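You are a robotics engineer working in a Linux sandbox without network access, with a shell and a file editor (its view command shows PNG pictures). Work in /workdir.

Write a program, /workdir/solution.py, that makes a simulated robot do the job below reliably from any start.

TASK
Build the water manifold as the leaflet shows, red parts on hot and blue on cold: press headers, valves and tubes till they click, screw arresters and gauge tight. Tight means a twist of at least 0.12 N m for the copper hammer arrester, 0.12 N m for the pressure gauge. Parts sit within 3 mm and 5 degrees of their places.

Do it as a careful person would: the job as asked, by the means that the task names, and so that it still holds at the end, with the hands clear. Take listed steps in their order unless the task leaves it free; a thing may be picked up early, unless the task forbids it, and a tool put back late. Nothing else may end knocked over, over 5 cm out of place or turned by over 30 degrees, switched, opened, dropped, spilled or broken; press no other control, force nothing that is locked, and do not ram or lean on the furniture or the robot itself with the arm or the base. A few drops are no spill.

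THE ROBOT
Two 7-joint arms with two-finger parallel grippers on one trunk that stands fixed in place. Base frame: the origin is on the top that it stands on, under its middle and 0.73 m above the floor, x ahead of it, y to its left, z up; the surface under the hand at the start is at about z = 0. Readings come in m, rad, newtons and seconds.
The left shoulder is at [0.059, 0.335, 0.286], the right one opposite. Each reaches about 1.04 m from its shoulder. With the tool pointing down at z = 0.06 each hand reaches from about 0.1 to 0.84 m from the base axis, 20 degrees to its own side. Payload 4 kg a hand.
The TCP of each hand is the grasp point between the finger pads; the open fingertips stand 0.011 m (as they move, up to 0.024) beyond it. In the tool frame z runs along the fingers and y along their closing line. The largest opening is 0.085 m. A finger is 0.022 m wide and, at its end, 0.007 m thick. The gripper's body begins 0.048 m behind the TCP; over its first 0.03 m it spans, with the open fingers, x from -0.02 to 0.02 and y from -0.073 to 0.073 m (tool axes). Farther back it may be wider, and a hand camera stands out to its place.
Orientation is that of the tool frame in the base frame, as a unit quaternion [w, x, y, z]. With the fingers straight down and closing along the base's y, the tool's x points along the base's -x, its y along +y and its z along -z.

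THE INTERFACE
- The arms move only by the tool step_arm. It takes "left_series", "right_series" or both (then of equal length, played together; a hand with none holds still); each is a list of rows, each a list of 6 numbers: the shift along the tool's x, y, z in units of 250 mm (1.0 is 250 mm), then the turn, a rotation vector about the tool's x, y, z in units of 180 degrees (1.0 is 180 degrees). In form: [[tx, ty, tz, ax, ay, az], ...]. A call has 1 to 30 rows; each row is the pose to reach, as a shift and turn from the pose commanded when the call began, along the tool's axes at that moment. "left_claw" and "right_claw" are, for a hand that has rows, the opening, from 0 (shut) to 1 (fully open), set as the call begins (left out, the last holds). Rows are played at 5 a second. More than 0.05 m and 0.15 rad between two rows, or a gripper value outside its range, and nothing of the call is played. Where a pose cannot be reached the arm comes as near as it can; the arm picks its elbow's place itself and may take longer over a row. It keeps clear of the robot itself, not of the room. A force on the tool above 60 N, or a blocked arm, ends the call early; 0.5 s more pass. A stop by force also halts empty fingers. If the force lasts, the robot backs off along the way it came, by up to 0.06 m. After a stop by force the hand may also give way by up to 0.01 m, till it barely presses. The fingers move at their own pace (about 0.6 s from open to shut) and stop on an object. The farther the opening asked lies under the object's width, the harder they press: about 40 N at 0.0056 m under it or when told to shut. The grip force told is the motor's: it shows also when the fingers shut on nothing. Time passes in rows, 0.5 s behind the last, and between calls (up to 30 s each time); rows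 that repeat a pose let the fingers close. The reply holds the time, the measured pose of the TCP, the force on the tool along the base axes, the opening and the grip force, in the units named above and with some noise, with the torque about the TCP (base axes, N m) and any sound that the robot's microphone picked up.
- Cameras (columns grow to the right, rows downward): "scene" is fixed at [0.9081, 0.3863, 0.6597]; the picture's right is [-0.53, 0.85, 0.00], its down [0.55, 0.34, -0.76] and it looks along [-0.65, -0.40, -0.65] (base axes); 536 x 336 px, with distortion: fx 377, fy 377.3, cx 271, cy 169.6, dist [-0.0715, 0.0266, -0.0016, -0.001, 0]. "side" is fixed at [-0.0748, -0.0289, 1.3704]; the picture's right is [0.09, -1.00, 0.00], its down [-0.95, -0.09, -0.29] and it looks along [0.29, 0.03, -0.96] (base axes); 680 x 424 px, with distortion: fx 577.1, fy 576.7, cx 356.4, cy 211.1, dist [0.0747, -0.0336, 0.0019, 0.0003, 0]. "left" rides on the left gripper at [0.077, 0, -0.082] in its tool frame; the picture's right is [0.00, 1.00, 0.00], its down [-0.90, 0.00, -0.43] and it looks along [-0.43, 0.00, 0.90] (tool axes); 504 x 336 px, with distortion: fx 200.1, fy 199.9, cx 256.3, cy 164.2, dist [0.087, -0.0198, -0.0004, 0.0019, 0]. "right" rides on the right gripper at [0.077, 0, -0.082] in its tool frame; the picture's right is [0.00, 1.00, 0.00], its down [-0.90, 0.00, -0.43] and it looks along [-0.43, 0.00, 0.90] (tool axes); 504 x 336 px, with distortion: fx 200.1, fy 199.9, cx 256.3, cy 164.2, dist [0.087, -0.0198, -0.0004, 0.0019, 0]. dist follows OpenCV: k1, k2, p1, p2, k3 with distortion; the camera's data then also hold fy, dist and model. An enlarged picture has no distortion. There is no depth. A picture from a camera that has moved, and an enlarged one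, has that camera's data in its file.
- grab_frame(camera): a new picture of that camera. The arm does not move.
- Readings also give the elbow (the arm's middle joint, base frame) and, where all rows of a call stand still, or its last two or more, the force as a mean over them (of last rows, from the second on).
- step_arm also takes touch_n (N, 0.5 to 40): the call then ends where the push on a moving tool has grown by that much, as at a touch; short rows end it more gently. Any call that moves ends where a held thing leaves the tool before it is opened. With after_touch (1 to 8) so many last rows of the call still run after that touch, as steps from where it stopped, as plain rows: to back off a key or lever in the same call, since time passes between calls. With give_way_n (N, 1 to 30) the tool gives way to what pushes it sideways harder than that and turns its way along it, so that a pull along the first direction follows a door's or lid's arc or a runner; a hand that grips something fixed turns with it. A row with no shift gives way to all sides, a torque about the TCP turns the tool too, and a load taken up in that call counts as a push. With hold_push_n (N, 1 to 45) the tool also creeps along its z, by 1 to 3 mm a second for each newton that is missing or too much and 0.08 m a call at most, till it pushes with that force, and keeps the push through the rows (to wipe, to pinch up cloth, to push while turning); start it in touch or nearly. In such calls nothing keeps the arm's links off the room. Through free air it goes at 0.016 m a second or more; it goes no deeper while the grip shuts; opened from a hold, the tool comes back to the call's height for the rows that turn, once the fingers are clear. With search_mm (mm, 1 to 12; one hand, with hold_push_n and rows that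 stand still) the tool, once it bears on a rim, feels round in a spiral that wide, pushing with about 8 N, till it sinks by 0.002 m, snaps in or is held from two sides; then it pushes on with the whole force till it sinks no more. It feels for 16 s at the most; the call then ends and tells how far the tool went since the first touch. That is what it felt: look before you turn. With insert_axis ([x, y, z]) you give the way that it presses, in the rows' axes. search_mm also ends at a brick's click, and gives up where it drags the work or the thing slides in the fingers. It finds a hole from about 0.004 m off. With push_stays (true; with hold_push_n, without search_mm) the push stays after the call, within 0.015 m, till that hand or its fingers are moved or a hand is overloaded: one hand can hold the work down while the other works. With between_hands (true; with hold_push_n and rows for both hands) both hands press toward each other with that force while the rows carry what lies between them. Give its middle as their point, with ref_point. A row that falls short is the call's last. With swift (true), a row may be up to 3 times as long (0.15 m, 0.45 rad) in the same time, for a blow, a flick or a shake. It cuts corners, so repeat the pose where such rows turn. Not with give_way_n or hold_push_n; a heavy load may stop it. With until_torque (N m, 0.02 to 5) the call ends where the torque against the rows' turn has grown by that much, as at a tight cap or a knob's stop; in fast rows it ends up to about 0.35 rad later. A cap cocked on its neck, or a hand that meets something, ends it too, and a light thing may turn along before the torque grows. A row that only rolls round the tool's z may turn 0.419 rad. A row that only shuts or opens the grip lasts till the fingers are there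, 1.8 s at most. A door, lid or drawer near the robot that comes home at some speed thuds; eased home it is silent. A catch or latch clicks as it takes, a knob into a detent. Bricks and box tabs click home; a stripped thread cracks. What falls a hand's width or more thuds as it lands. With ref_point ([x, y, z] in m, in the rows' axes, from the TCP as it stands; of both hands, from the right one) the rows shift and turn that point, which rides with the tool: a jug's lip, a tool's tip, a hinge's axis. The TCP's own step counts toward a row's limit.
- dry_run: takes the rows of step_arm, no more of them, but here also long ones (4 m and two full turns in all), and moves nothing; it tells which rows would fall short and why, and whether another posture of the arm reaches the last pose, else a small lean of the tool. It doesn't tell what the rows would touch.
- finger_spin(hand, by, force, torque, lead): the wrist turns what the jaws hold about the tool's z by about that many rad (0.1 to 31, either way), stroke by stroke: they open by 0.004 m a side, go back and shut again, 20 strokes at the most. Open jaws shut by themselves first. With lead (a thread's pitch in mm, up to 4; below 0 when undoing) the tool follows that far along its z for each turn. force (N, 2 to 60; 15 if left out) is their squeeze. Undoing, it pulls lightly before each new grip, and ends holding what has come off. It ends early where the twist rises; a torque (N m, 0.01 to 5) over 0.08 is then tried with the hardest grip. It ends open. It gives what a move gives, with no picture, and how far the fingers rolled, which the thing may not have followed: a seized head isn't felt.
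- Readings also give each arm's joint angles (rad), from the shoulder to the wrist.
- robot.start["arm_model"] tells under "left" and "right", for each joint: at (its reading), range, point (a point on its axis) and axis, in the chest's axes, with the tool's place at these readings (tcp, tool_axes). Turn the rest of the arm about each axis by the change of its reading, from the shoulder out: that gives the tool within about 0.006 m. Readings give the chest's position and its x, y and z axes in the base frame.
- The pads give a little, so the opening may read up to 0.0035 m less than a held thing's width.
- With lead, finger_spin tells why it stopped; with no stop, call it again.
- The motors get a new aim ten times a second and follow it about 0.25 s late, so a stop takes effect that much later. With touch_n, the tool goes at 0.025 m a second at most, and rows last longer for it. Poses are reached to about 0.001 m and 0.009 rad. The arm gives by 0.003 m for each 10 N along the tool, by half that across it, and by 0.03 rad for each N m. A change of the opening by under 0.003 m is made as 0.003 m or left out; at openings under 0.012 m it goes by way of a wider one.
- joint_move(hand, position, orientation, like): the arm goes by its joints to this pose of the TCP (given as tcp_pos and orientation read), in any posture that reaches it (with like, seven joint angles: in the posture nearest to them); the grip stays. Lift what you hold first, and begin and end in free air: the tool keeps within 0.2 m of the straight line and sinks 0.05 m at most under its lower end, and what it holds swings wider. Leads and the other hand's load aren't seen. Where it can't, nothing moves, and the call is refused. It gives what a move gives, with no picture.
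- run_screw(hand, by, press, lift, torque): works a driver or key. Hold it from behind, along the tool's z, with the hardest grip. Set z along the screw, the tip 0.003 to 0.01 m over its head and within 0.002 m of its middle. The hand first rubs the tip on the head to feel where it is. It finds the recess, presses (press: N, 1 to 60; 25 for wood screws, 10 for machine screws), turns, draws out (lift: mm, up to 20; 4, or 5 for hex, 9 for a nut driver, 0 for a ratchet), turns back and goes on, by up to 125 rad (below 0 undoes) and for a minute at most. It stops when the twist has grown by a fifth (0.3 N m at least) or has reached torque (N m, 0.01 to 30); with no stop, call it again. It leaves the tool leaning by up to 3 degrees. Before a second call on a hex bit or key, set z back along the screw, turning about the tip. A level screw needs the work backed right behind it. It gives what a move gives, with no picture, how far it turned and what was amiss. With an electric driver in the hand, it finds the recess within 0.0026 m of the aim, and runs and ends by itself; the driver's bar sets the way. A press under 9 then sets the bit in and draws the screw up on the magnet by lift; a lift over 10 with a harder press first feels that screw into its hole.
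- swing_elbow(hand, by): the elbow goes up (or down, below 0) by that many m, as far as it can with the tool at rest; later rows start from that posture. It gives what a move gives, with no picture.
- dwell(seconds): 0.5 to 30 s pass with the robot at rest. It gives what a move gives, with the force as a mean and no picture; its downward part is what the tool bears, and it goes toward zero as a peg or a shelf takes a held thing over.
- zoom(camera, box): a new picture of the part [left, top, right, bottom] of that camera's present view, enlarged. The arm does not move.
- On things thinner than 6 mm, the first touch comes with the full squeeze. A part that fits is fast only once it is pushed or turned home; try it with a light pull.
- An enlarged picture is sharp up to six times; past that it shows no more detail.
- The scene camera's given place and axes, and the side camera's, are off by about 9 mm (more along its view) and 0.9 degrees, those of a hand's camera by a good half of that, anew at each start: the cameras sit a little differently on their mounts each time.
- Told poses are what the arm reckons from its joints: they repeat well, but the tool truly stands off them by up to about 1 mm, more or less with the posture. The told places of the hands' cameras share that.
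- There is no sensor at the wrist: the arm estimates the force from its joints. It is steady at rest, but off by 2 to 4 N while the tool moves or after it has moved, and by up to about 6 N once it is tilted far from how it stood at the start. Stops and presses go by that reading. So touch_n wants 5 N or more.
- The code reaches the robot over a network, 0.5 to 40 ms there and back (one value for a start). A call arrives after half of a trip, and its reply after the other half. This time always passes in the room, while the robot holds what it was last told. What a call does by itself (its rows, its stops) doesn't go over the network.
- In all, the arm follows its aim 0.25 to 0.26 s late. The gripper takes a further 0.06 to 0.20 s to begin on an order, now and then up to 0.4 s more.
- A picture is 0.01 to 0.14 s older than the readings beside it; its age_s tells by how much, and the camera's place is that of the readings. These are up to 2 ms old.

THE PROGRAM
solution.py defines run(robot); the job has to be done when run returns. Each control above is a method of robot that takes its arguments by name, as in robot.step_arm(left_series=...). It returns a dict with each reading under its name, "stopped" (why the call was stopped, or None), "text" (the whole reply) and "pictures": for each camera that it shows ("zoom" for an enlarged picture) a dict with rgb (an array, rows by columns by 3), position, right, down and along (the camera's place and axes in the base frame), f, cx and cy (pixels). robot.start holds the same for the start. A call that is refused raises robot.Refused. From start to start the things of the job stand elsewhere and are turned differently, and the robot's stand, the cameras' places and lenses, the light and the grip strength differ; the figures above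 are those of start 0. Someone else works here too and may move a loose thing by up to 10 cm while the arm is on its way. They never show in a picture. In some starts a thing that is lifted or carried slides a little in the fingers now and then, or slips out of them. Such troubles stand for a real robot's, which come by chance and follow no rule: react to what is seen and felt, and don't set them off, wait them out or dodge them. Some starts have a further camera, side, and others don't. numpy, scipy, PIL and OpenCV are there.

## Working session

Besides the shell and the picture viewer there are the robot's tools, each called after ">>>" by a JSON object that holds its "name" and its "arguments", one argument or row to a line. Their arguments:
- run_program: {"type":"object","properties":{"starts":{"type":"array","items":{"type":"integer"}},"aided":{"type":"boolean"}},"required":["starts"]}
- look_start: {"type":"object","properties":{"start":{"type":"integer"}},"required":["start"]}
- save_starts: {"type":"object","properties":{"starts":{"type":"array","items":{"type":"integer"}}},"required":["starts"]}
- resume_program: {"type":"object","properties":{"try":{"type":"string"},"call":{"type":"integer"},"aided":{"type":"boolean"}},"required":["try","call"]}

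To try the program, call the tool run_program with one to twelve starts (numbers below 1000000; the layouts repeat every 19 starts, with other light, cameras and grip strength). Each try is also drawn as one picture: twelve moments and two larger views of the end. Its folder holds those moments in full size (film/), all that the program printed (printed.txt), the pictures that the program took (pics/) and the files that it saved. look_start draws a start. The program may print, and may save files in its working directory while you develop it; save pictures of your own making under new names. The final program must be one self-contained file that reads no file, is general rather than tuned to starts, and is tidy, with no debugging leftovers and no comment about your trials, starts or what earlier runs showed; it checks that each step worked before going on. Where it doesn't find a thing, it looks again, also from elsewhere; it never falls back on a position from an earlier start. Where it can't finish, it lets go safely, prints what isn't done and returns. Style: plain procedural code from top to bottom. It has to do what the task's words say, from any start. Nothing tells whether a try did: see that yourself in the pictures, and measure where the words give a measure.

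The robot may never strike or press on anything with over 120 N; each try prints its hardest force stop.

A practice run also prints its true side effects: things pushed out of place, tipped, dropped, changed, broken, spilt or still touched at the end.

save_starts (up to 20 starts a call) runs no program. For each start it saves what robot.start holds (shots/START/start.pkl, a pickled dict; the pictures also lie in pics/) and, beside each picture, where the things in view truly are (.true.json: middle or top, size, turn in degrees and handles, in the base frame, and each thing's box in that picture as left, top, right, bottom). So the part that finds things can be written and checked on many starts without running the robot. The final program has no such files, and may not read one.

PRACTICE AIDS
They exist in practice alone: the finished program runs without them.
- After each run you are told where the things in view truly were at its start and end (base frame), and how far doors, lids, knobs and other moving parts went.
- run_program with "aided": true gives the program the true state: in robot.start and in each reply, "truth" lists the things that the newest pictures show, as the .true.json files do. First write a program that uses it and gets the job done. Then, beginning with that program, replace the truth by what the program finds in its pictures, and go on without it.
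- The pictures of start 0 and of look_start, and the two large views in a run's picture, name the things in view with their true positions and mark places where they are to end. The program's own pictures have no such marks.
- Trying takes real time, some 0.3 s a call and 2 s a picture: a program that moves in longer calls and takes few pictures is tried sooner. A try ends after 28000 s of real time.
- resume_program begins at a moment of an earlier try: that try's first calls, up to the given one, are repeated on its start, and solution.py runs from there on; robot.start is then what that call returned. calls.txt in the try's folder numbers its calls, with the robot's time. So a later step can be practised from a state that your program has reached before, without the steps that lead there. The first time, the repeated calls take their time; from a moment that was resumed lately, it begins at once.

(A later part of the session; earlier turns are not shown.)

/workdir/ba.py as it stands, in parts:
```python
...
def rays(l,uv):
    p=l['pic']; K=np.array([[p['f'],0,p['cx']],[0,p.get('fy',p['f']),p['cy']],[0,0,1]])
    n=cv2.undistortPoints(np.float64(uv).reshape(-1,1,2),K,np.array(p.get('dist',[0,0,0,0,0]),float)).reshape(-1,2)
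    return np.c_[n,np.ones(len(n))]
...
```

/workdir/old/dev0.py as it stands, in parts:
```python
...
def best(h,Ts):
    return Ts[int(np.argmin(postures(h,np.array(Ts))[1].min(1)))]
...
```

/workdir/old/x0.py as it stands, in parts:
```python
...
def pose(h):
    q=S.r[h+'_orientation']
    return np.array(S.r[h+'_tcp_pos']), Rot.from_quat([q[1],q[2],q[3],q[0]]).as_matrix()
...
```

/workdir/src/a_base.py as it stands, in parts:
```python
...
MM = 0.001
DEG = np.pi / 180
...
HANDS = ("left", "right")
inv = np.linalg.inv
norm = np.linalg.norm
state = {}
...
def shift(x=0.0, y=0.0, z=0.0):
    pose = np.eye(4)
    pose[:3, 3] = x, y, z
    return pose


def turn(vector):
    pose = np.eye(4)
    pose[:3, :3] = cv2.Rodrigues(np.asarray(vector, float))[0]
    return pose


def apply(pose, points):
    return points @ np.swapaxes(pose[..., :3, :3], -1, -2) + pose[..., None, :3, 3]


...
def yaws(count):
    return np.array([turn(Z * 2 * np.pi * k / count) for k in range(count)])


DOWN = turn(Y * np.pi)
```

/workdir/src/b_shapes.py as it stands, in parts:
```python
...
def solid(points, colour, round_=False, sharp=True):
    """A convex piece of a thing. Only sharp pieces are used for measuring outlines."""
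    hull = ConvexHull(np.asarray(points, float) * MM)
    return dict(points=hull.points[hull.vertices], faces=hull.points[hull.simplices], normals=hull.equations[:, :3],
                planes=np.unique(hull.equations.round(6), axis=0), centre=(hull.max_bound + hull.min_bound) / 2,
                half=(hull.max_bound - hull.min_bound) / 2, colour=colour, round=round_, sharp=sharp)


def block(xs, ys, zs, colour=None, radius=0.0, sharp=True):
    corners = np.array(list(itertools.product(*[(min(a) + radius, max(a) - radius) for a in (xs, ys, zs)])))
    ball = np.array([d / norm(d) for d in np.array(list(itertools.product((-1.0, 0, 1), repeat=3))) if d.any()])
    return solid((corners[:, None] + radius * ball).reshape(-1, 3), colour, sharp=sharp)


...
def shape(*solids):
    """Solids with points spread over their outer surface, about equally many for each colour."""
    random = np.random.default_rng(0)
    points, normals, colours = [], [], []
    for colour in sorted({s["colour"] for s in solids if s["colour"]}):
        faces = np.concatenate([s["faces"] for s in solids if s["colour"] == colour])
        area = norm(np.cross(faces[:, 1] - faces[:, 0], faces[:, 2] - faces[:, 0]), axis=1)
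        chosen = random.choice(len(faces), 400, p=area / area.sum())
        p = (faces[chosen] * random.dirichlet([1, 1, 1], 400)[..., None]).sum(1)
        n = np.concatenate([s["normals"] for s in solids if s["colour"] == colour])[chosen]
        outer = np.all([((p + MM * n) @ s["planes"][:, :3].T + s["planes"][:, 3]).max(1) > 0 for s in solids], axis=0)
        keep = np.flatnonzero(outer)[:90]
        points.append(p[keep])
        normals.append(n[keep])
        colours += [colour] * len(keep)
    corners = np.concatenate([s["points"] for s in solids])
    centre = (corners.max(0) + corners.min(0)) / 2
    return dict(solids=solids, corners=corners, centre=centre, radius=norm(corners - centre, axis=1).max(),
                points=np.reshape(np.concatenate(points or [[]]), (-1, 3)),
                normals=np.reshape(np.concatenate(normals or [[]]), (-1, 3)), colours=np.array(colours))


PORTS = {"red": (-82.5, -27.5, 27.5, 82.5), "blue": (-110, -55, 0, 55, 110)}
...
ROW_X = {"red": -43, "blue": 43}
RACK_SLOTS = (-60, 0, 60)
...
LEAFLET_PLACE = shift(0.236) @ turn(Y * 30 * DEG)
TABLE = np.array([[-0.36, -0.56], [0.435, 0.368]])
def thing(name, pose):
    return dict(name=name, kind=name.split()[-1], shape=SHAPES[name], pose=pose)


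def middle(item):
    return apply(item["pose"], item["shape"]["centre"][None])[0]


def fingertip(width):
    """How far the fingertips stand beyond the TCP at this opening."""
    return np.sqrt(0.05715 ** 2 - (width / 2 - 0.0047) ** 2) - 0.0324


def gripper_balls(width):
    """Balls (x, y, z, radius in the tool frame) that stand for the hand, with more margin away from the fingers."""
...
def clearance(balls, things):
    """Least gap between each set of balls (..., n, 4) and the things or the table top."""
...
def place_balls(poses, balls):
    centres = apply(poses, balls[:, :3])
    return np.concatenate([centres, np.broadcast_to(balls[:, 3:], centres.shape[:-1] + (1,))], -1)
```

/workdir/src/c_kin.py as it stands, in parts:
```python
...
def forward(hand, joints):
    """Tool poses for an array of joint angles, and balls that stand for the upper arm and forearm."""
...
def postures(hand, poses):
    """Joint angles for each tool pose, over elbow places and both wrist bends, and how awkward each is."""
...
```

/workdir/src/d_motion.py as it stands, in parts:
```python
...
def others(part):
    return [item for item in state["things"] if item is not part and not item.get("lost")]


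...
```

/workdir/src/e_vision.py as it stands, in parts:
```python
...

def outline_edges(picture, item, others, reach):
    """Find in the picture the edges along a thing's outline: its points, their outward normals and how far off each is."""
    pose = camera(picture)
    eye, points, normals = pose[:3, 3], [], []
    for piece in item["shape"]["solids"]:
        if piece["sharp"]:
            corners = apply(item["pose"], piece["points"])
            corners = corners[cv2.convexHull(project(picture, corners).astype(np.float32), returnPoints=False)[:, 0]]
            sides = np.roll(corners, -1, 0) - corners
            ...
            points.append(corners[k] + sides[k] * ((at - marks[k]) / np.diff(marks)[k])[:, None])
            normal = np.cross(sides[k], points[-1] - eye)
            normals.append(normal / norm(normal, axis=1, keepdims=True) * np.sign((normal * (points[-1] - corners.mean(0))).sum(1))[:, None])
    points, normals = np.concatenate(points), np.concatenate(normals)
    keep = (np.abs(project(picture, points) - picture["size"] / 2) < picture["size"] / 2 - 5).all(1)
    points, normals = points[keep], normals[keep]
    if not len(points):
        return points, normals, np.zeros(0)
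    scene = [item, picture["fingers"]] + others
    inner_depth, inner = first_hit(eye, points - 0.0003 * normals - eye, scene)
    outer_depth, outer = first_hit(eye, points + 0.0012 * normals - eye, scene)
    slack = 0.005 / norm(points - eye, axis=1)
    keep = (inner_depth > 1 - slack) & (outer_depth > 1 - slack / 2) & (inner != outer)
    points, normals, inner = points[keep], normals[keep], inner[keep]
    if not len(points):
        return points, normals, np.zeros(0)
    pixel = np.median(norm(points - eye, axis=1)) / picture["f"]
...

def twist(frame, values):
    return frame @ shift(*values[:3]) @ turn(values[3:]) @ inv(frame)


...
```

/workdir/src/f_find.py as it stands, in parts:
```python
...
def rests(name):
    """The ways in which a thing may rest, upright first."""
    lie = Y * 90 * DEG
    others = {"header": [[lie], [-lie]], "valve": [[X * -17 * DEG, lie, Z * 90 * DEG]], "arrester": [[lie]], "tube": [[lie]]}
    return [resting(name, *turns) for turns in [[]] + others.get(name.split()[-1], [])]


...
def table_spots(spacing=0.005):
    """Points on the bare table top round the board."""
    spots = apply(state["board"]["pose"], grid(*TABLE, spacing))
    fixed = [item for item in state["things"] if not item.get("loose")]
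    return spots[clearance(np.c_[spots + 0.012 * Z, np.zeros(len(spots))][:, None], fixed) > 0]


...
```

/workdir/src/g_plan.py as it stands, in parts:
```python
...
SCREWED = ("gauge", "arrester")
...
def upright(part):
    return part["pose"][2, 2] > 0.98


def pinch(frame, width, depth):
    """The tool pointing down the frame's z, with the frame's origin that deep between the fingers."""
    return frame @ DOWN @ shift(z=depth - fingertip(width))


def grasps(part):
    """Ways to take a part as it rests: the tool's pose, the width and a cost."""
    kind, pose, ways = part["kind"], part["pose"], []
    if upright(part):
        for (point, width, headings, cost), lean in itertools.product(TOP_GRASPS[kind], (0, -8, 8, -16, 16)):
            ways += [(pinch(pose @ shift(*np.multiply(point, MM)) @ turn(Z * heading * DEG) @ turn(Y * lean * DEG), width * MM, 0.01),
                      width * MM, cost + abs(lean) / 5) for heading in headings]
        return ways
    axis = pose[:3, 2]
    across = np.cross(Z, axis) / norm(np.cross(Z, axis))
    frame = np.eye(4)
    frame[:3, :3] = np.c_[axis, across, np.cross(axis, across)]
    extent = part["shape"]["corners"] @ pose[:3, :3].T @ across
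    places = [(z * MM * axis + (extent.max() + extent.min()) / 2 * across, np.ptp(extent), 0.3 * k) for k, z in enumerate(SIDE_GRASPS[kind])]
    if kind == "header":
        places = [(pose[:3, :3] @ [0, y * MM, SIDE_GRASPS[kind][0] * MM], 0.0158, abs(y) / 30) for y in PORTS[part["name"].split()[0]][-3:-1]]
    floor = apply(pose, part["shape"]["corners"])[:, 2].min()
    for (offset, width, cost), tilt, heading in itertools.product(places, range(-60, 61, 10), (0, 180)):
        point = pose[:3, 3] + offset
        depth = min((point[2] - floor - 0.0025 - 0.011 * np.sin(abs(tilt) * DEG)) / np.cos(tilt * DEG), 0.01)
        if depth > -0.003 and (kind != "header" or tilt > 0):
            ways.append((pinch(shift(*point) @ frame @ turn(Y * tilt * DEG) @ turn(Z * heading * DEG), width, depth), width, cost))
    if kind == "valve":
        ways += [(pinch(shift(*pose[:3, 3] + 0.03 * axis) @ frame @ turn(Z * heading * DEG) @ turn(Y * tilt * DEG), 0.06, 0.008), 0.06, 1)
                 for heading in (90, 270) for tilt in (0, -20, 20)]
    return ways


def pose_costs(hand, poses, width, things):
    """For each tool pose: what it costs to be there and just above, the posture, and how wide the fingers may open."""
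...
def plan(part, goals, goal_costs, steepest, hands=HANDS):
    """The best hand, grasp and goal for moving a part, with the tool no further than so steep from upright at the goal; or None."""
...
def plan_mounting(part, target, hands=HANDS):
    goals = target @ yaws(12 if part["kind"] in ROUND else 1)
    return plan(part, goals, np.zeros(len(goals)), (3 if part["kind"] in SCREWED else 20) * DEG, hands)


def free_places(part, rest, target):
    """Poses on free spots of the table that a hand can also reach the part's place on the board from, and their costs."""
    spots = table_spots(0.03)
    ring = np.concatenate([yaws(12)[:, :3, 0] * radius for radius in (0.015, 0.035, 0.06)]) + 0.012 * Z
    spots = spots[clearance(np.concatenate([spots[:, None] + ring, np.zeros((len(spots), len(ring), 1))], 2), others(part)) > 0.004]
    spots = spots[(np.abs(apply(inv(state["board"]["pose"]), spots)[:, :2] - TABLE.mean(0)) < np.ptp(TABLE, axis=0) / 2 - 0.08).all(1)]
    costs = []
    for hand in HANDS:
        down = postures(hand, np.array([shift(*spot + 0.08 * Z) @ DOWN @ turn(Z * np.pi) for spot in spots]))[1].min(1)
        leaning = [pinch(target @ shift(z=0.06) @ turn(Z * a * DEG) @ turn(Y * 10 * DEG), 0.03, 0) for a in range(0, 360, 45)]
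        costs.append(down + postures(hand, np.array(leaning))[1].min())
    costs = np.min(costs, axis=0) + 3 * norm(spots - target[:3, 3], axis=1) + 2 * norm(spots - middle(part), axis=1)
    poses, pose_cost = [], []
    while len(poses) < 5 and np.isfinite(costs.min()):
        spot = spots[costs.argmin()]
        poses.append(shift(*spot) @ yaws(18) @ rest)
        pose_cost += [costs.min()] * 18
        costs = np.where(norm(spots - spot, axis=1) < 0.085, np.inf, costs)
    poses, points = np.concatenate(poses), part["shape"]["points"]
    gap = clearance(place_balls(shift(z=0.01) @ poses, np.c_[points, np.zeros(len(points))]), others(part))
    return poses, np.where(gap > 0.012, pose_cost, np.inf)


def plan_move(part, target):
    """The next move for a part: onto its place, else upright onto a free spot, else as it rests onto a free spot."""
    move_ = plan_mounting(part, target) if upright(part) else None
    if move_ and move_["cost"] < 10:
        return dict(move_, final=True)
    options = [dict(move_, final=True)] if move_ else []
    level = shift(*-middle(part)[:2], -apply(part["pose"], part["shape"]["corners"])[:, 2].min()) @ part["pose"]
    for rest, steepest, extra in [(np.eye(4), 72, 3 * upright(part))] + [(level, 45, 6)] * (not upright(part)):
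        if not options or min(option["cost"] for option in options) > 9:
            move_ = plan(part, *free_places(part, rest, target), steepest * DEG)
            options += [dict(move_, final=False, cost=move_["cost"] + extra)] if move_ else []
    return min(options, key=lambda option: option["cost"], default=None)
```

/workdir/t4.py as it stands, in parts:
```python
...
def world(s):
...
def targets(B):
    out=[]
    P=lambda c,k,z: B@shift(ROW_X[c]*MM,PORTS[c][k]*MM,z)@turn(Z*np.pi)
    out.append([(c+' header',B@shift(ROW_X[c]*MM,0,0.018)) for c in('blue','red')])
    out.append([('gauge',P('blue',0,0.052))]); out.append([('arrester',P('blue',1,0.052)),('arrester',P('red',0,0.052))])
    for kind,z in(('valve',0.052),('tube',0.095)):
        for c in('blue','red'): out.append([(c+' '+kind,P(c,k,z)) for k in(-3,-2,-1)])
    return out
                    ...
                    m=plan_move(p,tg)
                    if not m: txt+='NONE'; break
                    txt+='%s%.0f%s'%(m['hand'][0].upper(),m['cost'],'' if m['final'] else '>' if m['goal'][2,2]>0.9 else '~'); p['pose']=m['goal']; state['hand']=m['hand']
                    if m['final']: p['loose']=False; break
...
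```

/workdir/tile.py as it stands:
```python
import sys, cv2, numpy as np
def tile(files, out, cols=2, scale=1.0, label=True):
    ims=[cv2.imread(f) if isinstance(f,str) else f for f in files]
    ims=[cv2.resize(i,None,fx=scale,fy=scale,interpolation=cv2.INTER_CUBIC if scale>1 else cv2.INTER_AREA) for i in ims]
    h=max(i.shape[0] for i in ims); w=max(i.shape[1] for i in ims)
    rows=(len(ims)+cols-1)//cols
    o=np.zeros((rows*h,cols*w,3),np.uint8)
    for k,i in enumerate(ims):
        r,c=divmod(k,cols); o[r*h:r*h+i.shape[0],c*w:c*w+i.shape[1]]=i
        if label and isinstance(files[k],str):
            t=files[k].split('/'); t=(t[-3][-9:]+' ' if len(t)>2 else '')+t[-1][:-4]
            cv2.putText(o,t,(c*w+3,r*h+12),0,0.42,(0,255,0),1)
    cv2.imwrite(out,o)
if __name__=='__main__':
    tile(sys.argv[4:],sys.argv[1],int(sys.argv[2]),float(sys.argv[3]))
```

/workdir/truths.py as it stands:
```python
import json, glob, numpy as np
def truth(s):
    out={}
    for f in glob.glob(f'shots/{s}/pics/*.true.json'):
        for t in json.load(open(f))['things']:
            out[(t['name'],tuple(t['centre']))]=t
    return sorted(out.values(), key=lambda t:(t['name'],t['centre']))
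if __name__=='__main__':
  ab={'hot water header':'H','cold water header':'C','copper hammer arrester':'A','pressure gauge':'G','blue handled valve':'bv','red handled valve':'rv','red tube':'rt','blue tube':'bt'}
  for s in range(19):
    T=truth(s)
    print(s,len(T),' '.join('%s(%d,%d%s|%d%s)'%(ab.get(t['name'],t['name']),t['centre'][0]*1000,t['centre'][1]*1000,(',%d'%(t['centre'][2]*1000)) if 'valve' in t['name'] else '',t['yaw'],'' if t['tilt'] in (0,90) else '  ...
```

```bash
cd /workdir; python - <<'E'
s=open('src/g_plan.py').read()
old=s[s.index('def free_places'):]
new='''def free_places(part, rest, target):
    """Poses on free spots of the table that a hand can also reach the part's place on the board from, and their costs."""
    things, spots = others(part), table_spots(0.03)
    ring = np.concatenate([yaws(12)[:, :3, 0] * radius for radius in (0.015, 0.035, 0.06)]) + 0.012 * Z
    spots = spots[clearance(np.concatenate([spots[:, None] + ring, np.zeros((len(spots), len(ring), 1))], 2), things) > 0.004]
    spots = spots[(np.abs(apply(inv(state["board"]["pose"]), spots)[:, :2] - TABLE.mean(0)) < np.ptp(TABLE, axis=0) / 2 - 0.08).all(1)]
    costs = []
    for hand in HANDS:
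        down = postures(hand, np.array([shift(*spot + 0.08 * Z) @ DOWN @ turn(Z * np.pi) for spot in spots]))[1].min(1)
        leaning = [pinch(target @ shift(z=0.06) @ turn(Z * a * DEG) @ turn(Y * 10 * DEG), 0.03, 0) for a in range(0, 360, 45)]
        costs.append(down + postures(hand, np.array(leaning))[1].min())
    room = clearance(np.c_[spots + 0.16 * Z, np.full(len(spots), 0.15)][:, None], things)
    costs = np.min(costs, axis=0) + 2 * norm(spots - target[:3, 3], axis=1) + norm(spots - middle(part), axis=1) - 20 * np.minimum(room, 0)
    poses, pose_cost = [np.zeros((0, 4, 4))], []
    while len(poses) < 8 and np.isfinite(costs).any():
        spot = spots[costs.argmin()]
        poses.append(shift(*spot) @ yaws(18) @ rest)
        pose_cost += [costs.min()] * 18
        costs = np.where(norm(spots - spot, axis=1) < 0.085, np.inf, costs)
    poses, points = np.concatenate(poses), part["shape"]["points"]
    gap = clearance(place_balls(shift(z=0.01) @ poses, np.c_[points, np.zeros(len(points))]), things)
    return poses, np.where(gap > 0.012, pose_cost, np.inf)


def plan_shifting(part, target):
    """Move a lying part as it lies, to where a leaning hand can take it."""
    level = shift(*-middle(part)[:2], -corners(part)[:, 2].min()) @ part["pose"]
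    goals, costs = free_places(part, level, target)
    ways = [(inv(part["pose"]) @ pose, width) for pose, width, _ in grasps(part) if -0.8 < pose[2, 2] < -0.7 and width < 0.055][:4]
    later = [pose_costs(hand, goals @ hold, width, others(part))[0] for hand in HANDS for hold, width in ways]
    return plan(part, goals, costs + np.min(later, axis=0), 45 * DEG) if later else None


def plan_move(part, target):
    """The next move for a part: onto its place, else upright onto a free spot, else as it lies onto a free spot."""
    options = [dict(cost=np.inf)]
    for planner, extra, worth_trying in (
            (lambda: plan_mounting(part, target), 0, upright(part)),
            (lambda: plan(part, *free_places(part, np.eye(4), target), 72 * DEG), 4 * upright(part), True),
            (lambda: plan_shifting(part, target), 5, not upright(part))):
        if worth_trying and min(option["cost"] for option in options) > 9:
            option = planner()
            options += [dict(option, cost=option["cost"] + extra)] if option else []
    return min(options, key=lambda option: option["cost"])
'''
s=s.replace(old,new)
s=s.replace('''    return plan(part, goals, np.zeros(len(goals)), (3 if part["kind"] in SCREWED else 20) * DEG, hands)''','''    option = plan(part, goals, np.zeros(len(goals)), (3 if part["kind"] in SCREWED else 20) * DEG, hands)
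    return option and dict(option, final=True)''')
s=s.replace('floor = apply(pose, part["shape"]["corners"])[:, 2].min()','floor = corners(part)[:, 2].min()')
open('src/g_plan.py','w').write(s)
s=open('src/b_shapes.py').read()
s=s.replace('''def fingertip(width):''','''def corners(item):
    return apply(item["pose"], item["shape"]["corners"])


def fingertip(width):''')
s=s.replace('''    corners = np.array(list(itertools.product(*[(min(a)''','''    inner = np.array(list(itertools.product(*[(min(a)''').replace('solid((corners[:, None] + radius','solid((inner[:, None] + radius')
s=s.replace('''    corners = np.concatenate([s["points"] for s in solids])
    centre = (corners.max(0) + corners.min(0)) / 2
    return dict(solids=solids, corners=corners, centre=centre, radius=norm(corners - centre, axis=1).max(),''','''    hull = np.concatenate([s["points"] for s in solids])
    centre = (hull.max(0) + hull.min(0)) / 2
    return dict(solids=solids, corners=hull, centre=centre, radius=norm(hull - centre, axis=1).max(),''')
open('src/b_shapes.py','w').write(s)
s=open('src/e_vision.py').read()
a=s.index('def outline_edges'); b=s.index('def twist')
s=s[:a]+s[a:b].replace('corners','rim').replace('item, others, reach','item, neighbours, reach').replace('+ others','+ neighbours')+s[b:]
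open('src/e_vision.py','w').write(s)
s=open('t4.py').read()
s=s.replace("if not m: txt","if m['cost']>100: txt").replace("m['final']","m.get('final')")
open('t4.py','w').write(s)
E
(timeout 550 python t4.py 0 1 2 3 4 5 6 7 8 9 | tail -n +5 > tmp/a.txt &  timeout 550 python t4.py 10 11 12 13 14 15 16 17 18 | tail -n +5 > tmp/b.txt; wait); cat tmp/a.txt tmp/b.txt | sed 's/[a-z][a-z]:[LR][0-4]\(>[LR][0-3]\)\? //g'
```

```text
0 bv:R8>R1 rv:R8~R3>R1 10s
1 9s
2 aa:L7>L0 rv:NONE rv:NONE rv:NONE 8s
3 aa:R7>R0 bv:L6~L2>L0 rv:L14~L2>R2 9s
4 bv:R5>R1 bv:R5>R1 rv:NONE 8s
5 aa:L9~L2>L0 rv:R7~R2>R0 12s
6 bh:R5 aa:R6~L2>L0 bv:NONE bv:NONE bv:R8~R2>R1 bv:NONE rv:R7~R2>R0 14s
7 aa:L6~L2>L0 bv:R7>R1 bv:R6~R1>R1 11s
8 bv:R5>R1 rv:R8~R2>R1 rv:R7~L2>L1 10s
9 aa:NONE aa:NONE rv:R7~R2>R0 9s
10 gg:L7>L0 bv:L7~L2>L0 rv:NONE rv:NONE 11s
11 rh:R8>L2 bv:L10~L2>L1 rv:R7~R3>R1 9s
12 rv:L8~L2>R2 9s
13 rh:R5>R1 aa:NONE aa:NONE bv:L7~L2>L1 rv:R9~R2>R0 - 11s
14 bv:R6~R2>R1 rv:R6~R2>R0 14s
15 rh:L5>L5>R4 aa:R13~R3>L1 bv:NONE bv:NONE bv:NONE rv:L2>L5 9s
16 bv:L8~L2>L0 rv:R6>R1 rv:L8~L2>L0 10s
17 bv:NONE bv:NONE bv:NONE rv:L7~L2>L1 rv:L8~L1>L0 11s
18 rh:L9>R5 aa:NONE aa:L6~L6~L6~L6~ aa:NONE aa:L6~L6~L6~L6~ bv:NONE bv:NONE bv:NONE rv:NONE rv:L2>L5 rv:NONE rv:NONE 16s
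```

```bash
cd /workdir; cat > t5.py <<'E'
exec(open('/workdir/t4.py').read().split("if __name__")[0])
for s in map(int,sys.argv[1:]):
    B=world(s); state.pop('hand',None); seen=set()
    for st in targets(B):
        for name,tg in st:
            parts=[p for p in state['things'] if p.get('name')==name and p.get('loose')]
            for p in sorted(parts,key=lambda p:norm(middle(p)-tg[:3,3])):
                for k in range(3):
                    m=plan_move(p,tg)
                    if m['cost']>100:
                        if id(p) in seen: break
                        seen.add(id(p))
                        G=grasps(p); best=[]
                        for g,w,c in G:
                            b=place_balls(g[None],gripper_balls(w+0.007))
                            gaps=[(clearance(b,[t])[0],t.get('name')) for t in others(p)]
                            ik=[np.isfinite(postures(h,np.array([g,shift(z=.06)@g]))[1].sum(0).min()) for h in HANDS]
                            best.append((round(min(gaps)[0]*1000,1),min(gaps)[1],round(np.degrees(np.arccos(-g[2,2]))),round(w*1000),''.join('LR'[i] for i in (0,1) if ik[i])))
                        best.sort(key=lambda b:-b[0]-100*bool(b[4]))
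                        print(s,name,(middle(p)*1000).round(),'axis',p['pose'][:2,2].round(2),'board y',round(B[1,3]*1000),best[:3]); break
                    p['pose']=m['goal']; state['hand']=m['hand']
                    if m.get('final'): p['loose']=False; break
                if not p['loose']: break
E
(python t5.py 2 4 6 9 10 > tmp/a.txt & python t5.py 13 15 17 18 > tmp/b.txt; wait); cat tmp/a.txt tmp/b.txt | sed 's/np.float64//g'
```

```text
2 red valve [179. 117.  11.] axis [-0.57 -0.82] board y 27 [((-1.4), 'board', 30, 38, 'LR'), ((-2.5), 'board', 20, 60, 'R'), ((-2.5), 'board', 20, 60, 'R')]
4 red valve [189. 353.  11.] axis [ 0.09 -1.  ] board y 27 [((7.1), 'stand', 0, 60, 'R'), ((-8.5), 'rack', 60, 38, 'L'), ((-8.7), 'rack', 50, 38, 'L')]
6 blue valve [171. -57.  11.] axis [0.42 0.91] board y 77 [((1.2), 'board', 30, 38, 'L'), ((1.2), 'board', 30, 38, 'L'), ((0.6), 'board', 20, 38, 'L')]
9 arrester [ 352. -248.   13.] axis [1.   0.03] board y 27 [((-5.4), 'rack', 60, 27, 'R'), ((-7.2), 'rack', 50, 27, 'R'), ((-7.2), 'rack', 50, 27, 'R')]
10 red valve [183. 340.  11.] axis [ 0.72 -0.69] board y 27 [((1.0), 'stand', 0, 60, 'R'), ((-4.1), 'rack', 0, 38, 'R'), ((-4.8), 'rack', 10, 38, 'R')]
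13 arrester [183. 120.  13.] axis [ 0.17 -0.98] board y 227 [((-4.4), 'board', 20, 27, 'R'), ((-4.4), 'board', 20, 27, 'R'), ((-5.2), 'board', 10, 27, 'R')]
15 blue valve [143. 320.  11.] axis [0.26 0.97] board y 427 [((-4.2), 'stand', 50, 38, 'L'), ((-4.2), 'stand', 50, 38, 'L'), ((-6.5), 'arrester', 20, 60, 'R')]
17 blue valve [ 325. -165.   11.] axis [0.66 0.75] board y 27 [((1.9), 'board', 40, 38, 'L'), ((-1.1), 'board', 30, 38, 'L'), ((-1.6), 'board', 20, 38, 'L')]
18 arrester [300. 178.  13.] axis [-1.    0.09] board y 427 [((7.0), 'arrester', 40, 27, 'R'), ((7.0), 'arrester', 40, 27, 'R'), ((4.4), 'rack', 50, 27, 'R')]
18 blue valve [182. 318.  11.] axis [-0.22 -0.97] board y 427 [((-4.5), 'red valve', 20, 60, 'R'), ((-4.5), 'red valve', 20, 60, 'R'), ((-4.6), 'red valve', 0, 60, 'R')]
18 red valve [181. 389.  11.] axis [-0.19 -0.98] board y 427 [((-7.5), 'stand', 10, 38, 'R'), ((-7.5), 'stand', 10, 38, 'R'), ((-7.9), 'stand', 30, 38, 'R')]
```

```bash
cd /workdir; cat > src/g_plan.py <<'E'


# ---------------------------------------------------------------- choosing a grasp

END_OVER_END = {"valve": shift(z=0.06) @ turn(X * np.pi), "tube": shift(z=0.09) @ turn(X * np.pi)}
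SCREWED = ("gauge", "arrester")
# Grasps from above: the point between the pads (mm), the width, the headings of the tool (degrees), and a cost.
TOP_GRASPS = {
    "header": [((0, y, z), 30, (90, 270), abs(y) / 40 + (z - 24) / 8) for y in (0, -12, 12, -25, 25) for z in (24, 30)],
    "valve": [((0, 0, 44), 25.4, (0, 180), 0), ((6.25, 0, 32), 37.9, (90, 270), 0.5)],
    "arrester": [((0, 0, 85), 26.9, range(0, 360, 30), 0)],
    "gauge": [((0, 0, 38), 48.8, range(0, 360, 15), 0)],
    "tube": [((0, 0, 75), 16, range(0, 360, 30), 0)],
}
# Grasps across a lying part: the point between the pads, the width, and a cost.
SIDE_GRASPS = {
    "valve": [((6.25, 0, z), 37.9, abs(z - 30) / 12) for z in (30, 20, 40)] + [((0, 0, z), 25.4, 3) for z in (-1, 61)],
    "arrester": [((0, 0, z), 26.9, abs(z - 58) / 25) for z in (58, 70, 45, 84, 30)] + [((0, 0, 5), 23, 4)],
    "tube": [((0, 0, z), 16, abs(z - 45) / 30) for z in (45, 60, 30, 78, 12)],
    "gauge": [((0, 0, 38), 48.8, 0)],
}
NO_PLAN = dict(cost=np.inf)


def upright(part):
    return part["pose"][2, 2] > 0.98


def pinch(frame, width, depth):
    """The tool pointing down the frame's z, with the frame's origin that deep between the fingers."""
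    return frame @ DOWN @ shift(z=depth - fingertip(width))


def lying_frame(part):
    """Axes along a lying part, level across it, and upward."""
    axis = part["pose"][:3, 2]
    across = np.cross(Z, axis) / norm(np.cross(Z, axis))
    frame = np.eye(4)
    frame[:3, :3] = np.c_[axis, across, np.cross(axis, across)]
    return frame


def grasps(part):
    """Ways to take a part as it rests: the tool's pose, the width and a cost."""
    kind, pose, ways = part["kind"], part["pose"], []
    if upright(part):
        for (point, width, headings, cost), lean in itertools.product(TOP_GRASPS[kind], (0, -8, 8, -16, 16)):
            ways += [(pinch(pose @ shift(*np.multiply(point, MM)) @ turn(Z * heading * DEG) @ turn(Y * lean * DEG), width * MM, 0.01),
                      width * MM, cost + abs(lean) / 5) for heading in headings]
        return ways
    frame, floor = lying_frame(part), corners(part)[:, 2].min()
    places = SIDE_GRASPS.get(kind) or [((0, y, 43), 15.8, abs(y) / 30) for y in PORTS[part["name"].split()[0]][-3:-1]]
    for (place, width, cost), tilt, roll in itertools.product(places, range(-60, 61, 10), (0, -12, 12, -22, 22)):
        point, axes = apply(pose, np.array([place]) * MM)[0], frame @ turn(X * roll * DEG) @ turn(Y * tilt * DEG)
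        depth = min((point[2] - floor - 0.0022 - np.abs(axes[2, :2]) @ [0.011, width * MM / 2 + 0.011]) / axes[2, 2], 0.01)
        askew = abs(axes[:3, 1] @ pose[:3, 1]) > 0.35 and place[0] or kind == "header" and (tilt <= 0 or roll)
        if depth > (0.0012 if roll else -0.003) and not askew:
            ways += [(pinch(shift(*point) @ axes @ turn(Z * heading), width * MM, depth), width * MM, cost + abs(roll) / 8) for heading in (0, np.pi)]
    if kind == "valve":
        ways += [(pinch(shift(*pose[:3, 3] + 0.03 * pose[:3, 2]) @ frame @ turn(X * roll * DEG) @ turn(Z * heading * DEG), 0.06, 0.005), 0.06, 1)
                 for heading in (90, 270) for roll in (0, -15, 15, -30, 30)]
    return ways


def pose_costs(hand, poses, width, things):
    """For each tool pose: what it costs to come down to it, the posture there, and how wide the fingers may open."""
    costs, joints, openings = np.full(len(poses), np.inf), np.zeros((len(poses), 7)), np.zeros(len(poses))
    shut = clearance(place_balls(poses, gripper_balls(width)), things)
    some = np.flatnonzero(shut > 0.0012)
    if len(some):
        options, cost = postures(hand, np.r_[poses[some], shift(z=0.05) @ poses[some]])
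        cost = (cost[:len(some)] + cost[len(some):]) / 2
        reached = np.isfinite(cost).any(1)
        some, options, cost = some[reached], options[:len(some)][reached], cost[reached]
    if len(some):
        best = np.argsort(cost, axis=1)[:, :4]
        options, cost = np.take_along_axis(options, best[..., None], 1), np.take_along_axis(cost, best, 1)
        cost[clearance(forward(hand, options)[1][..., [0, 1, 4, 5, 6], :], things) < 0.005] = np.inf
        gaps = np.minimum(shut[some], [clearance(place_balls(poses[some], gripper_balls(width + extra)), things) for extra in (0.014, 0.007)])
        gaps = np.minimum(gaps, clearance(place_balls(shift(z=0.04) @ poses[some], gripper_balls(width + 0.007)), things))
        tight = np.where(gaps > 0.0012, np.maximum(0.006 - gaps, 0) ** 2 / 0.002 ** 2, np.inf) + [[0], [1.2]]
        costs[some], joints[some] = cost.min(1) + tight.min(0), options[np.arange(len(some)), cost.argmin(1)]
        openings[some] = width + np.where(tight.argmin(0), 0.007, 0.014)
    return costs, joints, openings


def by_width(ways):
    for width in sorted({way[1] for way in ways}):
        yield width, [np.array(column) for column in zip(*[way for way in ways if way[1] == width])]


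def ease(part, things):
    """The cost of the easiest grasp of a part among these things."""
    return min((costs + pose_costs(hand, poses, width, things)[0]).min() for width, (poses, _, costs) in by_width(grasps(part)) for hand in HANDS)


def plan(part, goals, goal_costs, steepest):
    """The best hand, grasp and goal for moving a part, with the tool no further than so steep from upright at the goal."""
    things, best = others(part), NO_PLAN
    goals, goal_costs = goals[np.isfinite(goal_costs)], goal_costs[np.isfinite(goal_costs)]
    twins = [np.eye(4)] + [flip for kind, flip in END_OVER_END.items() if kind == part["kind"]]
    ways = [(pose, width, cost, inv(part["pose"] @ twin) @ pose) for pose, width, cost in grasps(part) for twin in twins]
    ways = [way for way in ways if len(goals) and (goals[0] @ way[3])[2, 2] < -np.cos(steepest)]
    for hand, (width, (poses, _, costs, holds)) in itertools.product(HANDS, by_width(ways)):
        pick_costs, pick_joints, openings = pose_costs(hand, poses, width, things)
        costs = costs + pick_costs + (2 + poses[:, 2, 2] + (goals[0] @ holds)[:, 2, 2]) ** 2 + 0.7 * (hand != state.get("hand", hand))
        costs += [4 * sum(hand == h and np.abs(hold - old).max() < 0.02 for h, old in part.get("tried", [])) for hold in holds]
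        for k in np.argsort(costs)[:12]:
            if costs[k] + goal_costs.min() < best["cost"]:
                place_costs, joints, releases = pose_costs(hand, goals @ holds[k], width, things)
                total = costs[k] + goal_costs + place_costs + 0.2 * np.abs(joints - pick_joints[k]).max(1)
                if total.min() < best["cost"]:
                    best = dict(cost=total.min(), hand=hand, hold=holds[k], grasp=poses[k], width=width, opening=openings[k],
                                goal=goals[total.argmin()], release=releases[total.argmin()], aim="table")
    return best


def plan_mounting(part, target):
    goals = target @ yaws(12 if part["kind"] in ROUND else 1)
    return dict(plan(part, goals, np.zeros(len(goals)), (3 if part["kind"] in SCREWED else 20) * DEG), aim="place")


def free_places(part, rest, target):
    """Poses on free spots of the table that a hand can also reach the part's place on the board from, and their costs."""
    things, spots = others(part), table_spots(0.03)
    ring = np.concatenate([yaws(12)[:, :3, 0] * radius for radius in (0.015, 0.035, 0.06)]) + 0.012 * Z
    spots = spots[clearance(np.concatenate([spots[:, None] + ring, np.zeros((len(spots), len(ring), 1))], 2), things) > 0.004]
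    spots = spots[(np.abs(apply(inv(state["board"]["pose"]), spots)[:, :2] - TABLE.mean(0)) < np.ptp(TABLE, axis=0) / 2 - 0.08).all(1)]
    costs = []
    for hand in HANDS:
        down = postures(hand, np.array([shift(*spot + 0.08 * Z) @ DOWN @ turn(Z * np.pi) for spot in spots]))[1].min(1)
        leaning = [pinch(target @ shift(z=0.06) @ turn(Z * a * DEG) @ turn(Y * 10 * DEG), 0.03, 0) for a in range(0, 360, 45)]
        costs.append(down + postures(hand, np.array(leaning))[1].min())
    room = clearance(np.c_[spots + 0.16 * Z, np.full(len(spots), 0.15)][:, None], things)
    costs = np.min(costs, axis=0) + 2 * norm(spots - target[:3, 3], axis=1) + norm(spots - middle(part), axis=1) - 20 * np.minimum(room, 0)
    poses, pose_cost = [np.zeros((0, 4, 4))], []
    while len(poses) < 8 and np.isfinite(costs).any():
        spot = spots[costs.argmin()]
        poses.append(shift(*spot) @ yaws(18) @ rest)
        pose_cost += [costs.min()] * 18
        costs = np.where(norm(spots - spot, axis=1) < 0.085, np.inf, costs)
    poses = np.concatenate(poses)
    return poses, np.where(room_at(part, shift(z=0.01) @ poses) > 0.012, pose_cost, np.inf)


def room_at(part, poses):
    points = part["shape"]["points"]
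    return clearance(place_balls(poses, np.c_[points, np.zeros(len(points))]), others(part))


def plan_standing(part, target):
    return plan(part, *free_places(part, np.eye(4), target), 72 * DEG)


def plan_shifting(part, target):
    """Move a lying part as it lies, to where a leaning hand can take it."""
    level = shift(*-middle(part)[:2], -corners(part)[:, 2].min()) @ part["pose"]
    goals, costs = free_places(part, level, target)
    leaning = sorted([way for way in grasps(part) if -0.8 < way[0][2, 2] < -0.7], key=lambda way: way[2])[:4]
    later = [pose_costs(hand, goals @ inv(part["pose"]) @ pose, width, others(part))[0] for hand in HANDS for pose, width, _ in leaning]
    return plan(part, goals, costs + np.min(later, axis=0), 55 * DEG) if later else NO_PLAN


def plan_pushing(part, _):
    """Push a lying part along or across its length with the shut fingers, to where there is room to take it."""
    things, best = others(part), NO_PLAN
    leans = np.array([turn(X * a * DEG) @ turn(Y * b * DEG) @ turn(Z * c * DEG) @ DOWN
                      for a in (0, -20, 20, -35, 35) for b in (0, -20, 20, -35, 35) for c in range(0, 360, 90)])
    fingers = apply(leans, gripper_balls(0)[:, :3][gripper_balls(0)[:, 3] == 0])
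    for frame, distance in itertools.product(lying_frame(part) @ turn(Y * np.arcsin(part["pose"][2, 2])) @ yaws(4), (0.018, 0.035, 0.06, 0.1)):
        way = frame[:3, 0] * distance
        if room_at(part, np.array([shift(*way * k / 4) @ part["pose"] for k in range(1, 5)])).min() < -0.002 or not on_table(middle(part) + way):
            continue
        rear = (corners(part) - middle(part)) @ frame[:3, 0]
        for height, hand in itertools.product((0.004, 0.0175), HANDS):
            lowest = fingers[..., 2].min(1)
            front = np.where(fingers[..., 2] < lowest[:, None] + 0.025 - height, fingers[..., 0], -1).max(1)
            starts = shift(*middle(part)[:2]) @ frame @ leans
            starts[:, :3, 3] += np.outer(rear.min() - 0.004 - front, frame[:3, 0]) + np.outer(height - lowest, Z)
            tips = apply(starts, np.array([[0, 0, fingertip(0)]]))[:, 0]
            starts[:, :3, 3] -= np.outer((tips - middle(part)) @ frame[:3, 1], frame[:3, 1])
            costs = 6 * (1 + starts[:, 2, 2]) + 20 * distance + 100 * height + pose_costs(hand, starts, 0, things + [part])[0]
            for k in (0.5, 1):
                costs += pose_costs(hand, shift(*k * way) @ starts, 0, things)[0] / 4
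            if costs.min() < best["cost"]:
                later = ease(dict(part, pose=shift(*way) @ part["pose"]), things)
                if costs.min() + later < best["cost"]:
                    best = dict(cost=costs.min() + later, hand=hand, grasp=starts[costs.argmin()], way=way + 0.004 * frame[:3, 0],
                                goal=shift(*way) @ part["pose"], aim="push")
    return best


def on_table(point):
    return (np.abs(apply(inv(state["board"]["pose"]), point[None])[0, :2] - TABLE.mean(0)) < np.ptp(TABLE, axis=0) / 2 - 0.05).all()


def plan_move(part, target):
    """The next move for a part: onto its place, else upright onto a free spot, else as it lies to a better spot."""
    best = NO_PLAN
    for planner, extra in ((plan_mounting, 0), (plan_standing, 4)) if upright(part) else ((plan_standing, 0), (plan_shifting, 5), (plan_pushing, 8)):
        if best["cost"] > extra + 6:
            option = planner(part, target)
            best = min(best, dict(option, cost=option["cost"] + extra), key=lambda choice: choice["cost"])
    return best
E
cat > t4.py <<'E'
exec(open('/workdir/vis.py').read())
def world(s):
    T=truth(s); yb=[t['centre'][1] for t in T if t['name']=='red tube'][0]-0.315
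    B=thing('board',shift(0.285,yb)); state['board']=B
    W=[thing('stand',np.eye(4)),B,thing('leaflet',B['pose']@LEAFLET_PLACE),thing('neighbours',B['pose'])]
    for c,y in (('red',0.315),('blue',-0.315)):
        W.append(thing('rack',shift(0.3,yb+y))); W+=[dict(thing(c+' tube',shift(0.3+x/1000,yb+y,0.006)),loose=True) for x in RACK_SLOTS]
    for t in T:
        n=t['name']; c=np.array(t['centre']); a=t['yaw']*DEG
        if 'tube' in n: continue
        if 'header' in n:
            name=('red' if 'hot' in n else 'blue')+' header'
            R=rests(name)[0] if c[2]>0.02 else rests(name)[1]
            pose=turn(Z*(a+np.pi/2))@R
            if c[2]<0.02 and SIDEFLIP.get(s): pose=turn(Z*(a+np.pi/2))@rests(name)[2]
        elif 'valve' in n:
            name=n.split()[0]+' valve'; pose=rests(name)[1]; h=pose[:3,0]; pose=turn(Z*(a-np.arctan2(h[1],h[0])))@pose
        elif 'gauge' in n: name='gauge'; pose=np.eye(4)
        else: name='arrester'; pose=np.eye(4) if c[2]>0.03 else turn(Z*a)@rests(name)[1]
        it=dict(thing(name,pose),loose=True); m=middle(it); it['pose']=shift(*(c-m)[:2])@pose; W.append(it)
    state['things']=W; return B['pose']
SIDEFLIP={}
def targets(B):
    P=lambda c,k,z: B@shift(ROW_X[c]*MM,PORTS[c][k]*MM,z)@turn(Z*np.pi)
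    out=[(c+' header',B@shift(ROW_X[c]*MM,0,0.018)) for c in('blue','red')]
    out+=[('gauge',P('blue',0,0.052)),('arrester',P('blue',1,0.052)),('arrester',P('red',0,0.052))]
    for kind,z in(('valve',0.052),('tube',0.095)):
        for c in('blue','red'): out+=[(c+' '+kind,P(c,k,z)) for k in(-3,-2,-1)]
    return out
def code(m): return 'NONE' if m['cost']>100 else '%s%.0f%s'%(m['hand'][0].upper(),m['cost'],{'place':'','push':'P','table':'>' if m['goal'][2,2]>0.9 else '~'}[m['aim']])
if __name__=='__main__':
  for s in map(int,sys.argv[1:]):
    B=world(s); state.pop('hand',None); line=[]; t0=time.time()
    ghosts=[thing(n,t) for n,t in targets(B)[:11]]; fixed=[t for t in state['things'] if not t.get('loose') or t['kind']=='tube']
    for rnd in range(2):
      for p in [p for p in state['things'] if p.get('loose') and p['kind'] in('valve','arrester')]:
        for k in range(3):
            if upright(p) or ease(p,fixed+ghosts[:4 if p['kind']=='arrester' else 11])<8: break
            m=plan_move(p,[t for n,t in targets(B) if n==p['name']][-1]); line.append('['+p['name'][0]+p['kind'][0]+code(m)+']')
            if m['cost']>100: break
            p['pose']=m['goal']; state['hand']=m['hand']
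    for name,tg in targets(B):
            parts=[p for p in state['things'] if p.get('name')==name and p.get('loose')]
            if not parts: line.append('-'); continue
            for p in sorted(parts,key=lambda p:norm(middle(p)-tg[:3,3])):
                txt=''
                for k in range(4):
                    m=plan_move(p,tg); txt+=code(m)
                    if m['cost']>100: break
                    p['pose']=m['goal']; state['hand']=m['hand']
                    if m['aim']=='place': p['loose']=False; break
                line.append(name[0]+name.split()[-1][0]+':'+txt)
                if not p['loose']: break
    print(s,' '.join(line),'%.0fs'%(time.time()-t0),flush=True)
E
export OMP_NUM_THREADS=1 OPENBLAS_NUM_THREADS=1
(timeout 560 python t4.py 0 1 2 3 4 5 6 7 8 9 > tmp/a.txt 2>&1 &  timeout 560 python t4.py 10 11 12 13 14 15 16 17 18 > tmp/b.txt 2>&1; wait); cat tmp/a.txt tmp/b.txt | sed 's/[a-z][a-z]:[LR][0-4]\(>[LR][0-3]\)\? //g'
```

```text
0 12s
1 14s
2 aa:L6>L0 rv:L8>R2 11s
3 aa:R5>R0 rv:L10~L2>L1 16s
4 bv:R6>R1 rv:L6>L1 12s
5 aa:L7>L0 rv:R7~R2>R0 17s
6 bh:R5 aa:R6~L2>L0 bv:L6>L1 bv:L7>L0 rv:L8>L0 13s
7 aa:L6~L2>L0 bv:R9>L1 15s
8 rv:L11>L1 rv:R6>R0 12s
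9 [aaR13P] rv:R9>R1 24s
10 gg:L7>L0 rv:R10~R2>R0 16s
11 bv:R8>L2 rv:R6>L2 12s
12 rv:L9>L2 13s
13 rh:R5>R1 aa:R11~R4>R0 bv:L9>L0 rv:R8>R1 - 14s
14 rv:R6~R2>R0 16s
15 rh:L5>L5>L5>R5 bv:R9>L2 rv:L2>L5 13s
16 bv:L6>L0 rv:R5>R1 rv:R5>R0 13s
17 rv:L8~L2>L1 rv:L6~L2>L0 16s
18 [rvL16P] rh:L10 aa:L6~L6~L6~L6~ bv:L5>L1 rv:L2>L5 21s
```

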